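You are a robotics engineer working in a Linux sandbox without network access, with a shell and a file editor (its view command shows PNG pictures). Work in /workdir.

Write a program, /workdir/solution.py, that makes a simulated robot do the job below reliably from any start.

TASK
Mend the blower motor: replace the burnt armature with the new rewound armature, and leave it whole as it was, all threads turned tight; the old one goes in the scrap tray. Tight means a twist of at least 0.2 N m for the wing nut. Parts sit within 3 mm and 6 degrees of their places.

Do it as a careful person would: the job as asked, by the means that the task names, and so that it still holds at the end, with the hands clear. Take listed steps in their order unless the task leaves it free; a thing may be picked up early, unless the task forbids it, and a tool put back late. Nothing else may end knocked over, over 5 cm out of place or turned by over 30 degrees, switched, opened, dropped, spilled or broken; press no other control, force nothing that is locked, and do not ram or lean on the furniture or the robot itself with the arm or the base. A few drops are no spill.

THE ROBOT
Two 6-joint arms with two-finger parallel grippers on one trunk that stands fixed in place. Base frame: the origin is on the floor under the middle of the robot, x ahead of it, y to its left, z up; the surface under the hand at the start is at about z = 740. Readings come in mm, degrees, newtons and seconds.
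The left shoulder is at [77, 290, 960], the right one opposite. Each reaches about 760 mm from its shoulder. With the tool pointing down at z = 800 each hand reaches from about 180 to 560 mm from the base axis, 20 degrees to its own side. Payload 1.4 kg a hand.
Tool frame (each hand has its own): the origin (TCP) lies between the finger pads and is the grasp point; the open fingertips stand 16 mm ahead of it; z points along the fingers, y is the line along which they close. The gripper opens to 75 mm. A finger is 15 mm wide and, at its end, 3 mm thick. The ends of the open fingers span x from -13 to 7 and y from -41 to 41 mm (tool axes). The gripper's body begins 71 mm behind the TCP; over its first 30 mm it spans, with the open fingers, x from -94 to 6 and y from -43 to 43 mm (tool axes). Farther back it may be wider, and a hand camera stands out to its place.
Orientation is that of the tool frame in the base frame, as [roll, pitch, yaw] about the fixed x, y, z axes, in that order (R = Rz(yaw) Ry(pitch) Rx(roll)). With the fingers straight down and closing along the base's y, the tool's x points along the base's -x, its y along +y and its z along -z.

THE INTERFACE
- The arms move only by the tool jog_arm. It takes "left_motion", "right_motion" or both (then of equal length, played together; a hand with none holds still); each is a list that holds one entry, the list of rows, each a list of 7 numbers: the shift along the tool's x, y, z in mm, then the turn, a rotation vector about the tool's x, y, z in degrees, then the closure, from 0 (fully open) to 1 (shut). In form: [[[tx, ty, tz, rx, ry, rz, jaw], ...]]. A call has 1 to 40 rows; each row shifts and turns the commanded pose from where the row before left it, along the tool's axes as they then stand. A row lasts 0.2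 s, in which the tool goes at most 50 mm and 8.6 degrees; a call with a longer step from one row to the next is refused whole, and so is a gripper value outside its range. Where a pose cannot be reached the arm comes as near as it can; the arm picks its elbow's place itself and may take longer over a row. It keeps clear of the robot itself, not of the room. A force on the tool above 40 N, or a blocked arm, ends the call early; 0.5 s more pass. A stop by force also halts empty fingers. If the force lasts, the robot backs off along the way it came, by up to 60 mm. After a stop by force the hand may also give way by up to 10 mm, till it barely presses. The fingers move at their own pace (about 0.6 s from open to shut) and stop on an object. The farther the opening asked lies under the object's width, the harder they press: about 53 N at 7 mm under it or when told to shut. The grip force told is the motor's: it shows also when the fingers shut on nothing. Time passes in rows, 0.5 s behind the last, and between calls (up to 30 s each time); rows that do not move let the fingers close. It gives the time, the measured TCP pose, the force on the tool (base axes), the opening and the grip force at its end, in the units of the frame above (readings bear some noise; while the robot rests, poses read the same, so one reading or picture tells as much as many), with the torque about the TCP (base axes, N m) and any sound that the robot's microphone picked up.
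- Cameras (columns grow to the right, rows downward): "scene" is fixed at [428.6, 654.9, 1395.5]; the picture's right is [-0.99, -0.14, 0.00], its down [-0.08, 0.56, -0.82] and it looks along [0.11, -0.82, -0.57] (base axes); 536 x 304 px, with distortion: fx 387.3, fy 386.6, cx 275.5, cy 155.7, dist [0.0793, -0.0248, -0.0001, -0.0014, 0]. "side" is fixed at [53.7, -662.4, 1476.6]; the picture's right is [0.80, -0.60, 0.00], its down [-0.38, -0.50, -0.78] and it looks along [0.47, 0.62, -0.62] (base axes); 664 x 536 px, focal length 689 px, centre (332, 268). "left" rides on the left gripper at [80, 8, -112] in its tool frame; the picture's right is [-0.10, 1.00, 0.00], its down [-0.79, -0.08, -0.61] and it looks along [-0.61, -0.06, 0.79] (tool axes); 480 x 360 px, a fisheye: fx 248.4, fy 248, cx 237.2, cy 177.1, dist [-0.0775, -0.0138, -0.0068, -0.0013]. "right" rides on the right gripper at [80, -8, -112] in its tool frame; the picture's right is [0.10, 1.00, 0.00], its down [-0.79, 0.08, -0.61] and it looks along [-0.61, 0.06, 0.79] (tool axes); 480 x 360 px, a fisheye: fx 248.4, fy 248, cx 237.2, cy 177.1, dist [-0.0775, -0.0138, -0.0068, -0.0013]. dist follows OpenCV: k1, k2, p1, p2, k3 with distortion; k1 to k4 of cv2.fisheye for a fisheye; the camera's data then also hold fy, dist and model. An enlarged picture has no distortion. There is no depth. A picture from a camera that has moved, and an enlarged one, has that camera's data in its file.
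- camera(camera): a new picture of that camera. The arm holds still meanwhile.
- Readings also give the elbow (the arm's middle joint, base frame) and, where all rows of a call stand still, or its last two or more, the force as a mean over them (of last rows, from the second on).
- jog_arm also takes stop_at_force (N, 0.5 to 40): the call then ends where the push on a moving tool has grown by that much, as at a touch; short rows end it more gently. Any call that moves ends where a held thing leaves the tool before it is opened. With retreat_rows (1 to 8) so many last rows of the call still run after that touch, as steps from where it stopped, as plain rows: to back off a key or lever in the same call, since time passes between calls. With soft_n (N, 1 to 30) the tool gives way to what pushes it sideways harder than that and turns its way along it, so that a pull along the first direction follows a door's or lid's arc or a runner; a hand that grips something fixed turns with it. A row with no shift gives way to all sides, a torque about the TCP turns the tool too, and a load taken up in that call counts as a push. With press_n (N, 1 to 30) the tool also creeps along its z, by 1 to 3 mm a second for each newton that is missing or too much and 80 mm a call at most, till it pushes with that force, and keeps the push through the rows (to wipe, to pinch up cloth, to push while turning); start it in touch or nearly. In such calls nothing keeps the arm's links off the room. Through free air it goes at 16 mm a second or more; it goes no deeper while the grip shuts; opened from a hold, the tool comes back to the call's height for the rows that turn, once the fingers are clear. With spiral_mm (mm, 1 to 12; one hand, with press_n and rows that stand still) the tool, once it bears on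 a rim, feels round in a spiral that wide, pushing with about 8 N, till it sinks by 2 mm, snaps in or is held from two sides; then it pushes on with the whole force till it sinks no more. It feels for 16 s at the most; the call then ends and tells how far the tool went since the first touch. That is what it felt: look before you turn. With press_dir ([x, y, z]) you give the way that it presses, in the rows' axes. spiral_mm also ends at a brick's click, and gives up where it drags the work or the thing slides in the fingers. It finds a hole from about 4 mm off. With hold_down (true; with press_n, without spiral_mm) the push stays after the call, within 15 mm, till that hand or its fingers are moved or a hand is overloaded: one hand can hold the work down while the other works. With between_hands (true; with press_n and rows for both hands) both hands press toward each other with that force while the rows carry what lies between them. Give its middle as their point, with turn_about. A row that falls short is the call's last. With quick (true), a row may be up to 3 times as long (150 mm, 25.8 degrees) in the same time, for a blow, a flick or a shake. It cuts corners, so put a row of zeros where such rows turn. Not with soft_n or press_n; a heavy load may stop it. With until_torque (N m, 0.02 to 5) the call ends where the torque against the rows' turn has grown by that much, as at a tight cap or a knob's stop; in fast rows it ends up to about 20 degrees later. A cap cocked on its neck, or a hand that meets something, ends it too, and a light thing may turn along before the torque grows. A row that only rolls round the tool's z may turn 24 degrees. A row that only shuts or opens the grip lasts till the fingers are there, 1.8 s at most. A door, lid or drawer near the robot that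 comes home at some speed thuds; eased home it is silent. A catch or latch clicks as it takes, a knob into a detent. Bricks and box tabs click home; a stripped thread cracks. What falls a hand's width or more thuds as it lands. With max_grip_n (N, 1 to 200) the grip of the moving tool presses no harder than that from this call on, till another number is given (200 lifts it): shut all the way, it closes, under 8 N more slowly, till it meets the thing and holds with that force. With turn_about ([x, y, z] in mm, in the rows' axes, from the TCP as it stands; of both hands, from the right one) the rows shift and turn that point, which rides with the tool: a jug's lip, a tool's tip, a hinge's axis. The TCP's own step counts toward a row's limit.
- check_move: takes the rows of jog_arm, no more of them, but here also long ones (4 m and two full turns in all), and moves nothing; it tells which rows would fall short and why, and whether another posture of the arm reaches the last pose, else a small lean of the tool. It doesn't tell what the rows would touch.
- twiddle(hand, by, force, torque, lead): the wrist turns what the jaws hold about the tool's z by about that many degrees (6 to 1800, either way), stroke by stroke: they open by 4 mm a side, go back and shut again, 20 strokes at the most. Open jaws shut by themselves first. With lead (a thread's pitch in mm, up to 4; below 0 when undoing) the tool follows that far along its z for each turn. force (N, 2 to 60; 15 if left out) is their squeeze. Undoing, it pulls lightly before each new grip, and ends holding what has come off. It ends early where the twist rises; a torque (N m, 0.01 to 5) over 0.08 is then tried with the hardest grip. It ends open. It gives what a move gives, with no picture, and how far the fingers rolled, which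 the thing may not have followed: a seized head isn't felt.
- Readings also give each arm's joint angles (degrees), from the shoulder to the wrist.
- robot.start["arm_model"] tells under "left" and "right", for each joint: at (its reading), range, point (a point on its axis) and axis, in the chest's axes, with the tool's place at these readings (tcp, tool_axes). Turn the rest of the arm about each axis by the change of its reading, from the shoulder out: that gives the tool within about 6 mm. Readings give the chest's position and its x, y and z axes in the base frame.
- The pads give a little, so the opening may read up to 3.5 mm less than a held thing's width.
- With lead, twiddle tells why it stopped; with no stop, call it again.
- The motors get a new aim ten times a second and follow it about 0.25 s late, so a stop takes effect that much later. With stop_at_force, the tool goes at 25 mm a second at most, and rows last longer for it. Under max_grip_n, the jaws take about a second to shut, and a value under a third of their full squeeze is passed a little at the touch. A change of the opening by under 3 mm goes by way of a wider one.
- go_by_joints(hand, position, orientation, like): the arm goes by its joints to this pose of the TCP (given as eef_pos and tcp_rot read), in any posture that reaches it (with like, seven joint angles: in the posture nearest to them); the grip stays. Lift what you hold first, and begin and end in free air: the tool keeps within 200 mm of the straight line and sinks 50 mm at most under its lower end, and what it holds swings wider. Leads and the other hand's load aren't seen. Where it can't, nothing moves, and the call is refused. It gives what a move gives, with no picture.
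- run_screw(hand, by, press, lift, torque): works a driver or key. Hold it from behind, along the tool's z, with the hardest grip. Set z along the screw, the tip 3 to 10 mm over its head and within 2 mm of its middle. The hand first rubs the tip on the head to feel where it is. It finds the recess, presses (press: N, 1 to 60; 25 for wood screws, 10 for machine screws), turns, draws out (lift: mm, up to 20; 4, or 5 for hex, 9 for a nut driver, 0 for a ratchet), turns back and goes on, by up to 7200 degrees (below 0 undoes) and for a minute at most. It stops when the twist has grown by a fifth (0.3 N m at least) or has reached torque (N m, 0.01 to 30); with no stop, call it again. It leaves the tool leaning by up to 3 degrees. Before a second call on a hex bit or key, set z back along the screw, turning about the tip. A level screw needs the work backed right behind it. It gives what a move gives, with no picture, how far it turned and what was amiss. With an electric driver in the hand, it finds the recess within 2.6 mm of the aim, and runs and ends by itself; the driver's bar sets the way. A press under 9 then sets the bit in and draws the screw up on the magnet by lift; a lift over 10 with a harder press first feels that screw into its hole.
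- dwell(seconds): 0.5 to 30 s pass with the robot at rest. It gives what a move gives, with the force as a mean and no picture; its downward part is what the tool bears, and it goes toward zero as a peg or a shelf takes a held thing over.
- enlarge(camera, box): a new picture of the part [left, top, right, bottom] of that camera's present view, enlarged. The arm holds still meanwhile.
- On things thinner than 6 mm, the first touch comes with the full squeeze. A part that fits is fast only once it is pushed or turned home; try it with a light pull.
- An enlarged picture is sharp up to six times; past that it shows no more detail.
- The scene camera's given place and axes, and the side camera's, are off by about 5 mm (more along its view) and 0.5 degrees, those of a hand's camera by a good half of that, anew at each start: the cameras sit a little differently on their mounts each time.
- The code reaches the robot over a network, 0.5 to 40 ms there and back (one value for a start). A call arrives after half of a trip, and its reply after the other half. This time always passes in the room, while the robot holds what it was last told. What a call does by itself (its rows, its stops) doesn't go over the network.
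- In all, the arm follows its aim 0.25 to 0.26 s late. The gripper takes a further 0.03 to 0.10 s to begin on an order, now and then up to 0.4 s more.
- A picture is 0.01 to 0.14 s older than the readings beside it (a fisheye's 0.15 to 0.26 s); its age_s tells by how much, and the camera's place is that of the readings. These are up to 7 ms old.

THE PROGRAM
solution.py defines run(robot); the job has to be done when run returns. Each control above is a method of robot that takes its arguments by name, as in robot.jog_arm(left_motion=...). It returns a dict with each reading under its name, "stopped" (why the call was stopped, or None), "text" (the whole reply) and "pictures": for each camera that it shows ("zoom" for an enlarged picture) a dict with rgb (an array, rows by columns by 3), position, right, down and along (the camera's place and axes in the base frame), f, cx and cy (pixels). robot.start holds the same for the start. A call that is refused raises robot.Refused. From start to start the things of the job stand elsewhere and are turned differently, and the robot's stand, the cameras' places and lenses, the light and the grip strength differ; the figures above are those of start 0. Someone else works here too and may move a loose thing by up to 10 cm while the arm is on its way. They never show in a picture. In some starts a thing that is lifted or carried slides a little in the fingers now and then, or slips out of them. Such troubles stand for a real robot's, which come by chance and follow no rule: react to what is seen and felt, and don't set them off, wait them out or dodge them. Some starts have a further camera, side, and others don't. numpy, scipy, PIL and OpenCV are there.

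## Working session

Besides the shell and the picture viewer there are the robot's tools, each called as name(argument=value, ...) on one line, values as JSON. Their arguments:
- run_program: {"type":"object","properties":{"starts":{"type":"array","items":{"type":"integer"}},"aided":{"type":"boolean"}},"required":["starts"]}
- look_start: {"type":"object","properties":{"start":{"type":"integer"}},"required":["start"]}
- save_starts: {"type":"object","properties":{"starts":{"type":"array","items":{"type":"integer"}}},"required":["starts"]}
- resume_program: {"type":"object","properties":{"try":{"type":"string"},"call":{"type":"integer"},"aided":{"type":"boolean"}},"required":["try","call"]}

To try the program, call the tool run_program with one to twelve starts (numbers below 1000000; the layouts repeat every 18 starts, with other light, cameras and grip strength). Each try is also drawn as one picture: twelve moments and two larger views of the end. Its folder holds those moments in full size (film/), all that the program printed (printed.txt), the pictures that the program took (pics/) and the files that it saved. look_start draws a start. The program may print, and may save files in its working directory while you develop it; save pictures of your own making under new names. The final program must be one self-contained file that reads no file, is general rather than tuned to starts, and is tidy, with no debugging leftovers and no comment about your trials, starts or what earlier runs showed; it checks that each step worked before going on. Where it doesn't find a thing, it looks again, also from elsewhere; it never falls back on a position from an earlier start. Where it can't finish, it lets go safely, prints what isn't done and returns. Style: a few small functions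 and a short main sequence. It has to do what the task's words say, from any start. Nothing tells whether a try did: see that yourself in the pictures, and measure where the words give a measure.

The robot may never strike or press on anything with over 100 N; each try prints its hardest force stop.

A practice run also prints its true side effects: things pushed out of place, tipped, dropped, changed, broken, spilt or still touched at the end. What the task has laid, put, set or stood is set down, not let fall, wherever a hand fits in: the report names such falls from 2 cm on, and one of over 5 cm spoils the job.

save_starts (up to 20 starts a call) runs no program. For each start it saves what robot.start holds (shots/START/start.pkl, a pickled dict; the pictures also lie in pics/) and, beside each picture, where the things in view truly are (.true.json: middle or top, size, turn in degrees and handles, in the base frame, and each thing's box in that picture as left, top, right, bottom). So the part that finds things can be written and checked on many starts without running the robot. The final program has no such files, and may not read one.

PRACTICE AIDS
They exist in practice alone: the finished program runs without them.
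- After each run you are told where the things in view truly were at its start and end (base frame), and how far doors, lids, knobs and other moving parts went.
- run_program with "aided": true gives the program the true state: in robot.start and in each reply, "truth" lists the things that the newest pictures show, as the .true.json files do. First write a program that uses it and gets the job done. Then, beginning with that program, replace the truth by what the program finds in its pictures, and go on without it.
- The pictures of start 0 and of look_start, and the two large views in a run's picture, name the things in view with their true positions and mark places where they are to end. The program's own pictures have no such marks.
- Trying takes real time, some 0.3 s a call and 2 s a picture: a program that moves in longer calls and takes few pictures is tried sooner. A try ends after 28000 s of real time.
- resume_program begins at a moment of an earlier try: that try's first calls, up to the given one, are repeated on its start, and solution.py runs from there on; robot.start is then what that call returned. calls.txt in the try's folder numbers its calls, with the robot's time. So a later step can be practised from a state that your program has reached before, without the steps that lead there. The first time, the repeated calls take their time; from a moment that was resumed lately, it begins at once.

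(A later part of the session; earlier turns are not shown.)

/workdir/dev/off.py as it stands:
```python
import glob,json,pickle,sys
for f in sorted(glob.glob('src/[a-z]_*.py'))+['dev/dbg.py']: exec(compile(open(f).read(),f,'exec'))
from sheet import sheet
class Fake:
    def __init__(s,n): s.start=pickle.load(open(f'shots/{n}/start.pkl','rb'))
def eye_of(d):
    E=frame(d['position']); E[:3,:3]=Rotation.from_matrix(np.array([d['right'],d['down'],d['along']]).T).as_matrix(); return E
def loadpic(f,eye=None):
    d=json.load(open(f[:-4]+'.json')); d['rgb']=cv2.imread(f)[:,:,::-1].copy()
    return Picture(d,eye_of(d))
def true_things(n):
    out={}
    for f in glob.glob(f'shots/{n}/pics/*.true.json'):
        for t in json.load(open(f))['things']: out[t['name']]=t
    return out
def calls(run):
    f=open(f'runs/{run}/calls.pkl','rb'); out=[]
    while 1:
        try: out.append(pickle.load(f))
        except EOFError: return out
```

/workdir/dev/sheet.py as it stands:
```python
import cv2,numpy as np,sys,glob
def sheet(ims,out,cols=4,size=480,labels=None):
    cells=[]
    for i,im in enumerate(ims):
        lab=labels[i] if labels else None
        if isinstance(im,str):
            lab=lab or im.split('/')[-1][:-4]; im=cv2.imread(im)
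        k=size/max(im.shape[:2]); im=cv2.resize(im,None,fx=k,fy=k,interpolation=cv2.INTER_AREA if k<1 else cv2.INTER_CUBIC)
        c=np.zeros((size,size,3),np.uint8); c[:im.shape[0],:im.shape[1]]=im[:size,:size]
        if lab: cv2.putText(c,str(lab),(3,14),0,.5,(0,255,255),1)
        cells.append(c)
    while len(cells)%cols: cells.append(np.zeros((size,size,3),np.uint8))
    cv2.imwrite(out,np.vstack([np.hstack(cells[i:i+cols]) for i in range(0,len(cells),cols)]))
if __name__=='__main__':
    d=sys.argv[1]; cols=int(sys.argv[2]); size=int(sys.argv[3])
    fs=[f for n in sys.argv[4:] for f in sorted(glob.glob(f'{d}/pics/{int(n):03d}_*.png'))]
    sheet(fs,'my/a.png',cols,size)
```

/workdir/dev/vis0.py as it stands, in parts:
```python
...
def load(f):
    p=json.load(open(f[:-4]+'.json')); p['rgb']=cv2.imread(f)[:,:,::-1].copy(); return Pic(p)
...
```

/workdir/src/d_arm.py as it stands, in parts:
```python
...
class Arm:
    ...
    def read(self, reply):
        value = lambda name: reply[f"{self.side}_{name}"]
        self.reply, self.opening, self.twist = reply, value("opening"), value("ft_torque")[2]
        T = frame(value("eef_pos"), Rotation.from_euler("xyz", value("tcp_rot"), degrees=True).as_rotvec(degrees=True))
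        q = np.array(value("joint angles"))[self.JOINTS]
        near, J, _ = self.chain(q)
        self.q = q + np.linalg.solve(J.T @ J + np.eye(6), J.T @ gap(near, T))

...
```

View /workdir/my/survey.jpg

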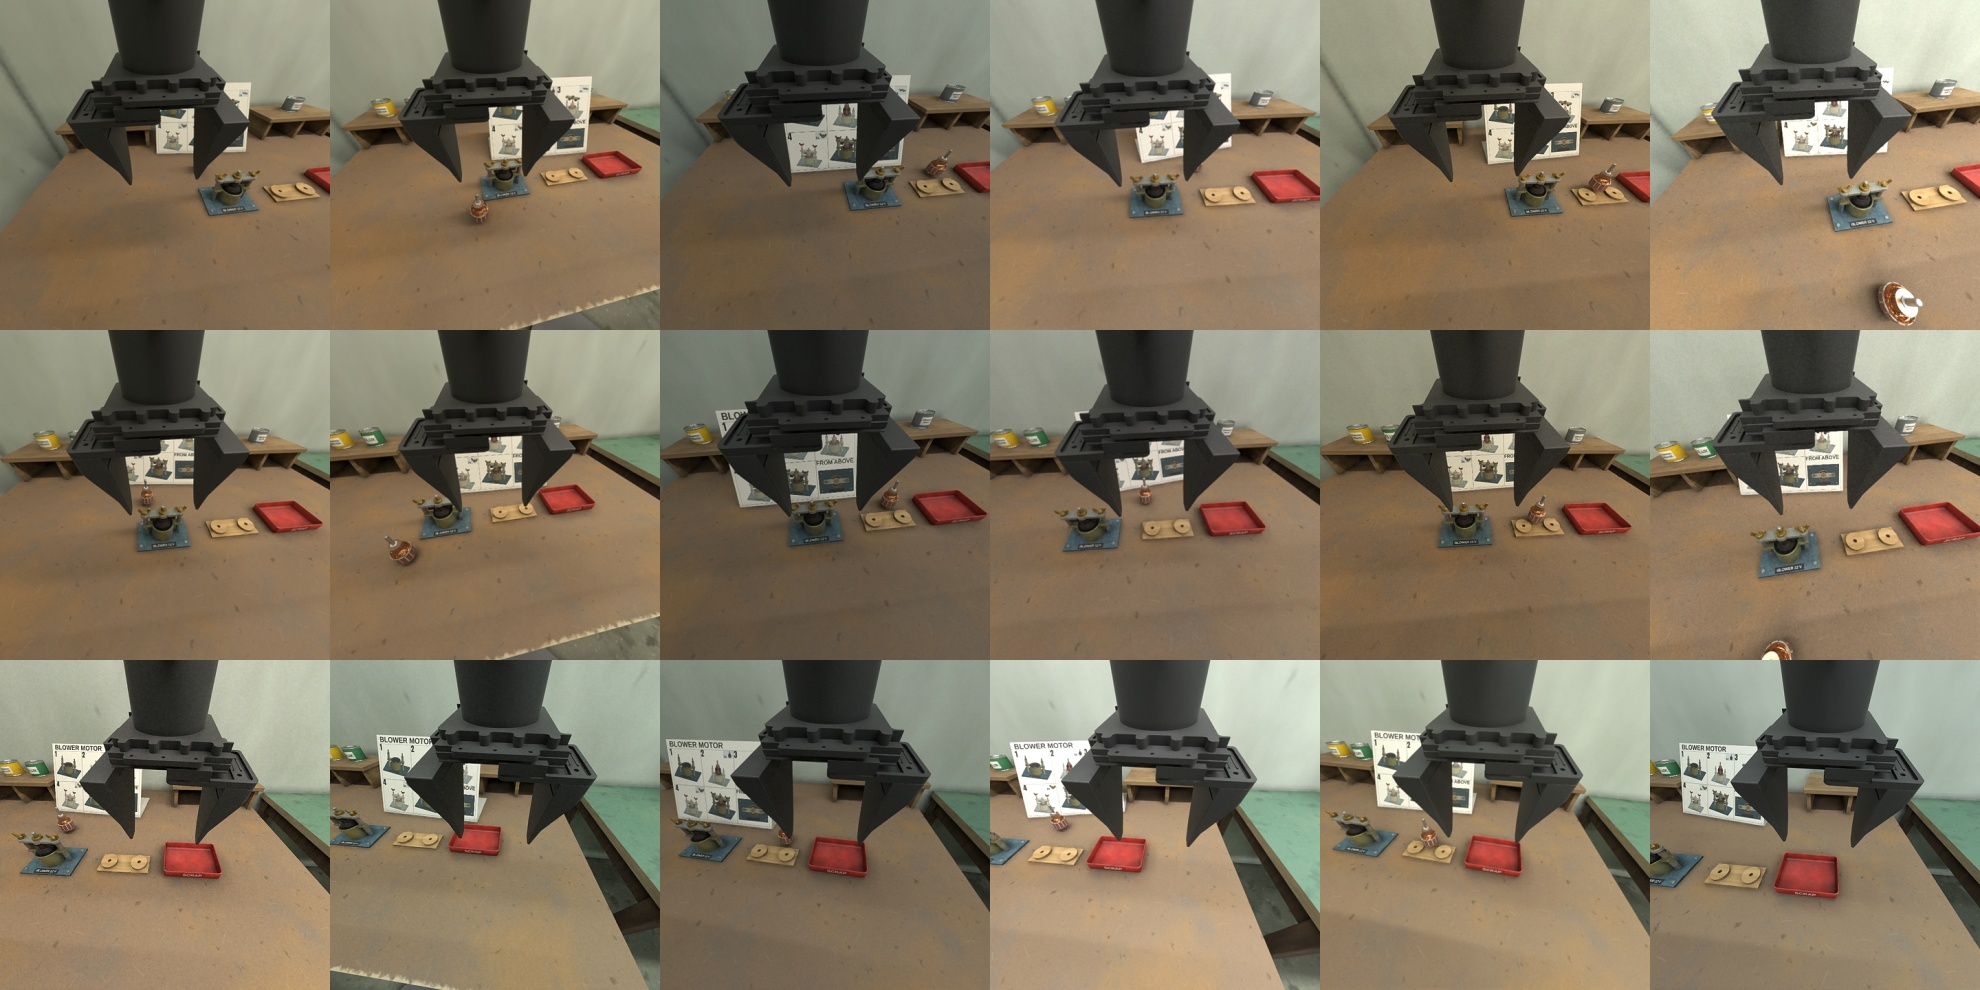

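```bash
cd /workdir; export PYTHONPATH=$PYTHONPATH:dev; cat > dev/col.py <<'EOF'
exec(open('dev/off.py').read())
M=np.array([[1,1,1],[1,-1,0],[.5,.5,-1]])*[[1/3],[1],[1]]
rows=[]
for n in (0,1,7,8,9,15):
    col=[]
    for p in pickle.load(open(f'runs/029_start{n}/survey.pkl','rb'))[1:2]:
        L=np.log(cv2.GaussianBlur(p['rgb'].astype(np.float32),(0,0),.7)+10)@M.T
        t=L[30:170].reshape(-1,3); med=np.median(t,0); print(n,med,np.percentile(t-med,[3,97],axis=0).T.ravel())
        d=(L-med)[::-1,::-1][170:420]
        col+=[p['rgb'][::-1,::-1,::-1][170:420]]+[cv2.applyColorMap(np.uint8(np.clip(128+d[...,k]*s,0,255)),cv2.COLORMAP_JET) for k,s in enumerate((128,256,256))]
    rows.append(np.hstack(col))
cv2.imwrite('my/col.jpg',np.vstack(rows[:1]+rows[2:5]))
EOF
python3 dev/col.py
```

```text
0 [4.73 0.19 0.35] [-0.11  0.13 -0.04  0.05 -0.07  0.13]
1 [4.78 0.19 0.36] [-0.15  0.13 -0.13  0.04 -0.12  0.08]
7 [4.52 0.15 0.28] [-0.09  0.11 -0.04  0.05 -0.06  0.13]
8 [4.77 0.17 0.3 ] [-0.09  0.11 -0.04  0.04 -0.07  0.08]
9 [4.68 0.2  0.38] [-0.11  0.12 -0.04  0.04 -0.07  0.1 ]
15 [4.89 0.17 0.31] [-0.34  0.12 -0.25  0.04 -0.32  0.11]
```

View /workdir/my/col.jpg

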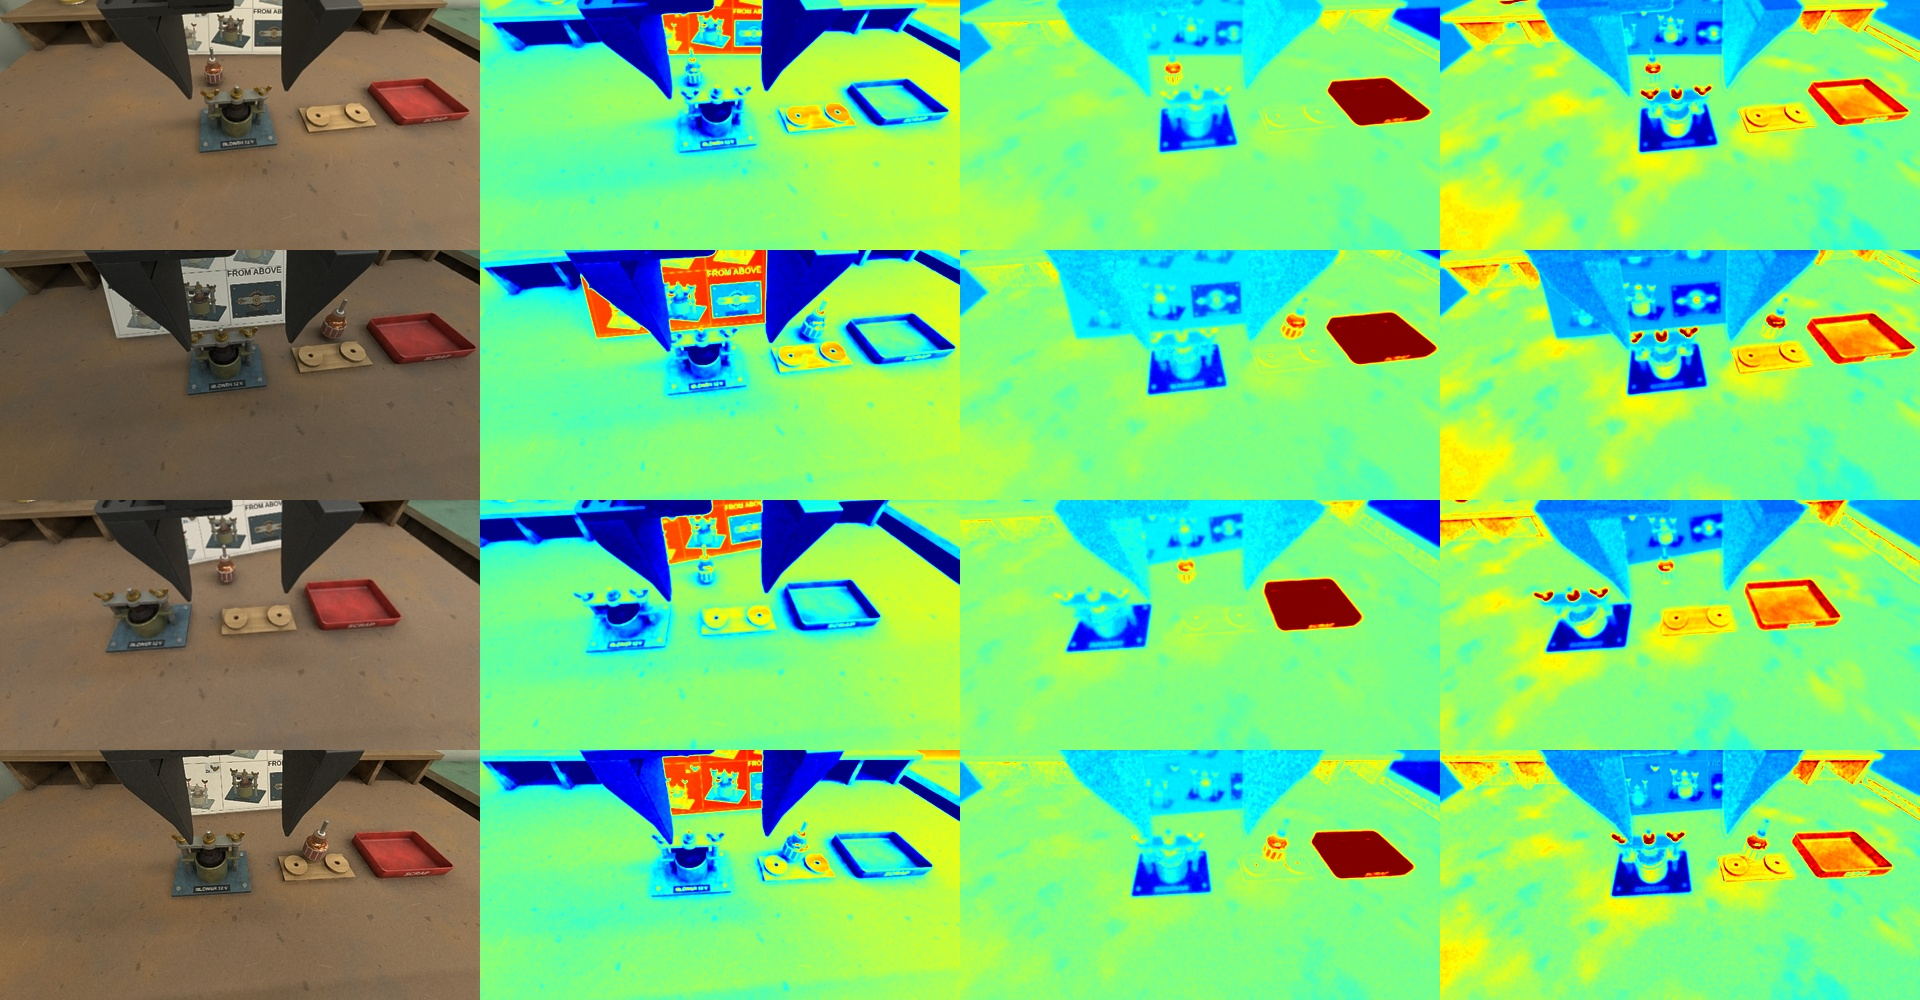

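```bash
cd /workdir; ls; wc -l src/* dev/*.py | tail -60; cat build.sh
```

```text
__pycache__
build.sh
dev
my
pics
runs
shots
solution.py
src
src_v1
start0
    62 src/a_frames.py
   140 src/b_shapes.py
   102 src/c_vision.py
   166 src/d_arm.py
   123 src/e_bench.py
   151 src/f_handle.py
   156 src/g_nuts.py
    90 src/i_job.py
    18 dev/an3.py
    36 dev/base.py
     4 dev/blob.py
    31 dev/bundle.py
    12 dev/col.py
    61 dev/dbg.py
    46 dev/dry.py
    12 dev/err1.py
    16 dev/err2.py
    24 dev/err3.py
    22 dev/err4.py
    31 dev/err5.py
    13 dev/fing0.py
    31 dev/fing1.py
    12 dev/fric.py
    24 dev/geo0.py
    18 dev/geo1.py
    17 dev/geo2.py
    37 dev/geo3.py
    41 dev/kin.py
    20 dev/off.py
    17 dev/sheet.py
    22 dev/stiff.py
    30 dev/stiff2.py
    21 dev/stiff3.py
    19 dev/t1.py
   126 dev/vis0.py
    21 dev/x1.py
    28 dev/x10.py
    14 dev/x11.py
    12 dev/x12.py
    18 dev/x13.py
    13 dev/x14.py
    16 dev/x2.py
    17 dev/x3.py
    22 dev/x4.py
    72 dev/x5.py
    51 dev/x6.py
    54 dev/x7.py
    23 dev/x8.py
    47 dev/x9.py
  2159 total
#!/bin/sh
cat src/[a-z]_*.py dev/dbg.py "$@" > solution.py && python3 -m py_compile solution.py
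```

```bash
cd /workdir; cat src/a_frames.py src/b_shapes.py src/c_vision.py
```

```text
from collections import namedtuple
from functools import cache, cached_property

import cv2
import numpy as np
from scipy.ndimage import minimum_filter1d
from scipy.spatial import ConvexHull
from scipy.spatial.transform import Rotation

inv, norm = np.linalg.inv, np.linalg.norm
TABLE = 740.0


class Trouble(Exception):
    """A step did not work."""


# ---------------------------------------------------------------- poses (mm, degrees; all take stacks)

def frame(shift=(0, 0, 0), turn=(0, 0, 0)):
    """The pose with this position and rotation vector."""
    shift, turn = np.broadcast_arrays(np.array(shift, float), np.array(turn, float))
    T = np.zeros(shift.shape[:-1] + (4, 4))
    rotation = Rotation.from_rotvec(np.radians(turn).reshape(-1, 3))
    T[..., :3, :3] = rotation.as_matrix().reshape(shift.shape + (3,))
    T[..., :3, 3], T[..., 3, 3] = shift, 1
    return T


def from_axes(axes):
    return frame(turn=Rotation.from_matrix(np.transpose(axes)).as_rotvec(degrees=True))


def spin(angle):
    return frame(turn=np.multiply.outer(angle, (0, 0, 1)))


def up(height):
    return frame(np.multiply.outer(height, (0, 0, 1)))


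def apply(T, points):
    return points @ T[..., :3, :3].swapaxes(-1, -2) + T[..., None, :3, 3]


def gap(A, B):
    """The shift and turn, in base axes, that lead from pose A to pose B."""
    shift = B[..., :3, 3] - A[..., :3, 3]
    R = (B[..., :3, :3] @ A[..., :3, :3].swapaxes(-1, -2)).reshape(-1, 3, 3)
    return np.concatenate([shift, np.degrees(Rotation.from_matrix(R).as_rotvec()).reshape(shift.shape)], -1)


def moved(T, step):
    """Pose T after a shift and a turn about its own origin, both in base axes."""
    out = frame(turn=step[..., 3:]) @ T
    out[..., :3, 3] = T[..., :3, 3] + step[..., :3]
    return out


def pointing(point, yaw, lean):
    """A tool pose with the fingers down, their tips swung towards the direction yaw by lean."""
    return frame(point) @ spin(yaw) @ frame(turn=np.multiply.outer(180 - np.asarray(lean), (0, 1, 0)))


# ---------------------------------------------------------------- solids

def rod(radius, low, high, x=0, y=0, top=None, sides=32):
    angle = (np.arange(sides) + .5) * 2 * np.pi / sides
    return np.vstack([np.c_[x + r * np.cos(angle), y + r * np.sin(angle), np.full(sides, z)]
                      for r, z in ((radius, low), (top or radius, high))])


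def block(xs, ys, zs):
    return np.array([(x, y, z) for x in xs for y in ys for z in zs], float)


class Shape:
    """A solid of convex pieces, each given as (stuff, corners). Stuff "vague" hides things but shows no edges."""

    def __init__(self, *pieces):
        self.stuff = np.array([stuff for stuff, _ in pieces])
        self.corners = np.vstack([corners for _, corners in pieces])
        self.middle = (self.corners.min(0) + self.corners.max(0)) / 2
        self.planes, self.bounds, self.faces, edges = [], [], [], []
        for i, (stuff, corners) in enumerate(pieces):
            hull = ConvexHull(corners)
            self.faces.extend(corners[hull.simplices])
            self.planes.append(np.unique(hull.equations.round(5), axis=0))
            self.bounds.append((corners.min(0), corners.max(0)))
            normals = hull.equations[:, :3]
            for (face, j), other in np.ndenumerate(hull.neighbors):
                if other > face and normals[face] @ normals[other] < .9999:
                    edges.append([*corners[np.delete(hull.simplices[face], j)], normals[face], normals[other], [i] * 3])
        self.starts, self.ends, self.left, self.right, piece = np.array(edges).swapaxes(0, 1)
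        self.piece = piece[:, 0].astype(int)

    @cached_property
    def surface(self):
        """Points all over the faces."""
        mix = np.array([(i, j, 16 - i - j) for i in range(17) for j in range(17 - i)]) / 16
        points = (mix @ np.array(self.faces)).reshape(-1, 3)
        cells = points // (norm(np.ptp(points, axis=0)) / 16)
        return np.vstack([self.corners[::1 + len(self.corners) // 130], points[np.unique(cells, axis=0, return_index=True)[1]]])

    def hides(self, eye, points, swell=None):
        """Which points lie behind this solid, seen from eye."""
        hidden = np.zeros(len(points), bool)
        for i, planes in enumerate(self.planes):
            rate = (points - eye) @ planes[:, :3].T
            meet = ((-.15 if swell is None else swell[:, i, None]) - planes @ np.r_[eye, 1]) / (rate + 1e-12)
            hidden |= np.where(rate < 0, meet, 0).max(1) < np.minimum(np.where(rate > 0, meet, 1).min(1), 1)
        return hidden

    def outline(self, eye, spacing):
        """Points along the edges that eye sees, and the edges' directions there."""
        left, right = (((eye - self.starts) * n).sum(1) > 0 for n in (self.left, self.right))
        sharp = (self.left * self.right).sum(1) < .8
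        edge = np.flatnonzero(((left != right) | left & sharp) & (self.stuff[self.piece] != "vague"))
        lengths = np.cumsum(norm(self.ends[edge] - self.starts[edge], axis=1))
        along = np.arange(spacing / 2, lengths[-1], spacing)
        k = np.searchsorted(lengths, along)
        ways = self.ends[edge[k]] - self.starts[edge[k]]
        ways /= norm(ways, axis=1)[:, None]
        points, own = self.ends[edge[k]] - (lengths[k] - along)[:, None] * ways, self.piece[edge[k], None]
        seamless = (own != np.arange(len(self.stuff))) & (self.stuff[own] == self.stuff)
        seen = ~self.hides(eye, points, np.where(seamless, .1, -.15))
        return points[seen], ways[seen]

    def distance(self, points):
        """How far the points lie outside, up to FAR."""
        out = np.full(points.shape[:-1], FAR)
        close = (abs(points - self.middle) < np.ptp(self.corners, axis=0) / 2 + FAR).all(-1)
        points, least = points[close], out[close]
        for planes, (low, high) in zip(self.planes, self.bounds):
            near = ((points > low - FAR) & (points < high + FAR)).all(-1)
            least[near] = np.minimum(least[near], (points[near] @ planes[:, :3].T + planes[:, 3]).max(1))
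        out[close] = least
        return out


FAR = 40.0
SIDES = (-1, 1)
STUD_Y, BRIDGE_Z, NUT_Z, STUD_TOP, BEARING_Z = 46, 91, 99, 107.5, 10
STATOR = Shape(
    ("blue", block((-49.5, 49.5), (-74.5, 74.5), (0, 7))), ("label", block((-47.9, -34), (-35, 35), (6, 7.3))),
    ("olive", rod(30.7, 7, 56.5, sides=48)), ("dark", rod(28.4, 55, 56.8, sides=48)),
    *[("steel", rod(6.5, 7, BRIDGE_Z, y=STUD_Y * s)) for s in SIDES],
    *[("steel", rod(3, BRIDGE_Z, STUD_TOP, y=STUD_Y * s)) for s in SIDES],
    *[("olive", block((-9, 9), (27 * s, 54 * s), (51.7, 56.2))) for s in SIDES],
    *[("steel", rod(4.45, 7, 9.7, 38.3 * s, 63 * t, sides=6)) for s in SIDES for t in SIDES])
BRIDGE = Shape(
    ("grey", block((-10.6, 10.6), (-46, 46), (0, 8))), ("grey", rod(15.1, 0, 8)), ("brass", rod(10.9, 8, 15.5)),
    *[("grey", rod(11.4, 0, 8, y=STUD_Y * s)) for s in SIDES],
    *[("dark", block((-6.6, 6.6), (17 * s, 34 * s), (-16, 0))) for s in SIDES])
WING = [(3.2, 1), (11.7, 5.1), (15.6, 10.5), (15.6, 16.7), (11, 17.5), (3.2, 4.2)]
NUT = Shape(("brass", rod(7.1, 0, 8.5)),
            *[("brass", np.array([(r * s, y, z) for r, z in WING for y in (-1.64, 1.64)])) for s in SIDES])
ARMATURE = Shape(
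    ("steel", rod(4, 0, 111.3)), ("core", rod(22.3, 18, 49.3, sides=48)), ("copper", rod(13.6, 55, 75.8)),
    ("white", rod(7.2, 75.8, 79.4)), ("vague", rod(21.5, 49.3, 61, top=17)), ("vague", rod(14, 10, 18, top=20)))
REST = Shape(("wood", block((-30, 30), (-75, 75), (0, 8))),
             *[("disc", rod(24.5, 8, 18, y=45 * s, sides=48)) for s in SIDES],
             *[("hole", rod(6, 17, 18.2, y=45 * s)) for s in SIDES])
TRAY = Shape(("red", block((-54, 54), (-79, 79), (0, 4))),
             *[("red", block((52 * s, 55 * s), (-80, 80), (0, 30))) for s in SIDES],
             *[("red", block((-55, 55), (77 * s, 80 * s), (0, 30))) for s in SIDES])
LEAFLET = Shape(("card", np.array([(x + t, y, z) for x, z in ((-96, 0), (94, 265)) for y in (-210, 210) for t in (0, 2)])))
PALM = Shape(("vague", block((-94, 8), (-55, 55), (-120, -56))))
WRIST = Shape(("vague", rod(60, -270, -120, x=-45, sides=8)), ("vague", block((0, 105), (-28, 28), (-138, -102))))


@cache
def fingers(opening):
    levels = [(16, -.3, 2.75), (-9.4, .67, 7.34), (-60, 4.1, 28.7)]
    return Shape(*[("rubber", np.array([
        (x, s * (opening / 2 + y), z) for z, inner, outer in pair
        for x, y in ((6.5, inner), (6.5, outer), (.9 * z - 20.2, inner), (.9 * z - 20.2, inner + 2))]))
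        for s in SIDES for pair in (levels[:2], levels[1:])],
        *[("vague", np.vstack([block((-96, -60), (s * opening / 2, s * (opening / 2 + 28)), (-75, -50)),
                               block((-32, -28), (s * (opening / 2 + 1), s * (opening / 2 + 4)), (-12,))])) for s in SIDES])


class Thing:
    """A solid and where it is believed to be: by itself, or riding on a base (another thing or an arm)."""

    def __init__(self, name, shape, place=None, base=None):
        self.name, self.shape, self.place, self.base = name, shape, place, base

    @property
    def pose(self):
        return self.base.pose @ self.place if self.base else self.place

    def put(self, pose, base=None):
        self.place, self.base = inv(base.pose) @ pose if base else pose, base

    @property
    def middle(self):
        return apply(self.pose, self.shape.middle[None])[0]

    @property
    def corners(self):
        return apply(self.pose, self.shape.corners)


# ---------------------------------------------------------------- fitting solids to the edges in a picture

class Picture:
    """An enlarged (so undistorted) picture, taken from the camera pose eye."""

    def __init__(self, data, eye):
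        self.rgb, self.eye = np.asarray(data["rgb"]), eye
        self.focal, self.centre = data["f"], np.array([data["cx"], data["cy"]]) - .5
        self.size = np.array(self.rgb.shape[1::-1])
        self.smooth = cv2.GaussianBlur(np.sqrt(self.rgb.astype(np.float32) + 8), (0, 0), .8)

    def project(self, points):
        p = (points - self.eye[:3, 3]) @ self.eye[:3, :3]
        return p[..., :2] / np.maximum(p[..., 2:], 1e-3) * self.focal + self.centre

    def shows(self, points, others):
        pixels = self.project(points)
        seen = ((pixels > 3) & (pixels < self.size - 4)).all(1)
        for other in others:
            back = inv(other.pose)
            seen[seen] = ~other.shape.hides((back @ self.eye)[:3, 3], apply(back, points[seen]))
        return seen

    def outline(self, shape, pose, others, spacing=4):
        """Edge points of a solid that should show, their pixels and the edges' normals there."""
        eye = (inv(pose) @ self.eye)[:3, 3]
        points, ways = shape.outline(eye, spacing * norm(eye - shape.middle) / self.focal)
        points, ways = apply(pose, points), ways @ pose[:3, :3].T
        seen = self.shows(points, others)
        pixels = self.project(points[seen])
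        normals = (self.project(points[seen] + .1 * ways[seen]) - pixels) @ [[0, 1], [-1, 0]]
        return points[seen], pixels, normals / (norm(normals, axis=1)[:, None] + 1e-12)

    def edge_near(self, pixels, normals, reach):
        """How far along each normal the likeliest edge lies, and how clear it is (0 to 1)."""
        steps = np.arange(-reach - 2, reach + 3)
        line = pixels[:, None] + steps[:, None] * normals[:, None]
        beside = (normals @ [[0, 1], [-1, 0]])[:, None]
        colour = sum(cv2.remap(self.smooth, (line + k * beside).astype(np.float32), None, cv2.INTER_LINEAR,
                               borderMode=cv2.BORDER_REPLICATE) for k in (-1.5, 0, 1.5)) / 3
        slope = norm(colour[:, 2:] - colour[:, :-2], axis=2)
        peak = (slope[:, 1:-1] >= slope[:, 2:]) & (slope[:, 1:-1] > slope[:, :-2])
        best = (np.sqrt(slope[:, 1:-1]) * np.exp(-(steps[2:-2] / reach) ** 2) * peak).argmax(1)
        a, b, c = (slope[np.arange(len(best)), best + k] for k in range(3))
        offset = best - reach + np.clip(.5 * (a - c) / (a - 2 * b + c - 1e-9), -1, 1)
        return offset, np.clip((b - .25) / .6, 0, 1) * peak.any(1)

    @cached_property
    def edge_distances(self):
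        """For each of twelve directions, the distance of every pixel to an edge that runs so."""
        gx, gy = cv2.Sobel(self.smooth, -1, 1, 0), cv2.Sobel(self.smooth, -1, 0, 1)
        xx, xy, yy = (gx * gx).sum(2), (gx * gy).sum(2), (gy * gy).sum(2)
        angle, strength = np.arctan2(2 * xy, xx - yy) / 2, 125 * np.sqrt(xx + yy)
        edges = cv2.Canny(*((strength * f(angle)).astype(np.int16) for f in (np.cos, np.sin)), 200, 400, L2gradient=True)
        return np.array([cv2.distanceTransform(np.uint8((edges == 0) | (np.cos(2 * angle - k * np.pi / 6) < .86)),
                                               cv2.DIST_L2, 3) for k in range(12)])


def spread(*sigmas, axes=np.eye(4)):
    """The covariance of a shift and a turn with these spreads along the axes of a pose."""
    R = np.kron(np.eye(2), axes[:3, :3])
    return R @ np.diag(np.square(sigmas)) @ R.T


def about(pivot, step):
    """The motion that turns about the point pivot, then shifts."""
    return frame(pivot + step[..., :3], step[..., 3:]) @ frame(-pivot)


def search(picture, shape, pose, others, cov, pivot):
    """The step, drawn from cov, that lays the outline best on the picture's edges."""
    rng = np.random.default_rng(0)
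    points, _, normals = (a[::1 + len(a) // 200] for a in picture.outline(shape, pose, others, 5))
    way = np.round(np.arctan2(normals[:, 1], normals[:, 0]) * 12 / np.pi).astype(int) % 12
    root = np.linalg.cholesky(cov).T
    draws = rng.normal(size=(2400, 6))
    for level, blur in enumerate((12, 9, 6, 4, 3, 2.5, 2)):
        pixels = np.clip(picture.project(apply(about(pivot, draws @ root), points)).round(), 0, picture.size - 1).astype(int)
        near = 1 / (1 + (picture.edge_distances[way, pixels[..., 1], pixels[..., 0]] / blur) ** 2)
        best = draws[np.argsort(.001 * (draws ** 2).sum(1) * len(points) - near.sum(1))[:30]]
        draws = np.vstack([best, np.repeat(best, 30, 0) + rng.normal(size=(900, 6)) * .35 * .7 ** level])
    return best[0] @ root


def fit(picture, shape, pose, others, cov, pivot):
    """The step about pivot that brings a solid onto its edges; the share of edges met; the step's information."""
    step = search(picture, shape, pose, others, cov, pivot)
    for reach in (8, 8, 6, 4, 4, 3, 3):
        points, pixels, normals = picture.outline(shape, about(pivot, step) @ pose, others)
        if len(points) < 30:
            return step, 0, None
        offset, clear = picture.edge_near(pixels, normals, reach)
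        nudged = picture.project(apply(about(pivot + step[:3], np.eye(6) * .01), points))
        J = ((nudged - pixels) * normals).sum(2).T / .01
        change = np.zeros(6)
        for _ in range(6):
            weighed = J.T * clear / (1 + ((offset - J @ change) * 5 / reach) ** 2) / 3
            change = np.linalg.solve(weighed @ J + inv(cov), weighed @ offset - inv(cov) @ step)
        step = gap(np.eye(4), moved(frame(step[:3], step[3:]), change))
    return step, np.mean(clear * (abs(offset - J @ change) < 1.5)), weighed @ J
```

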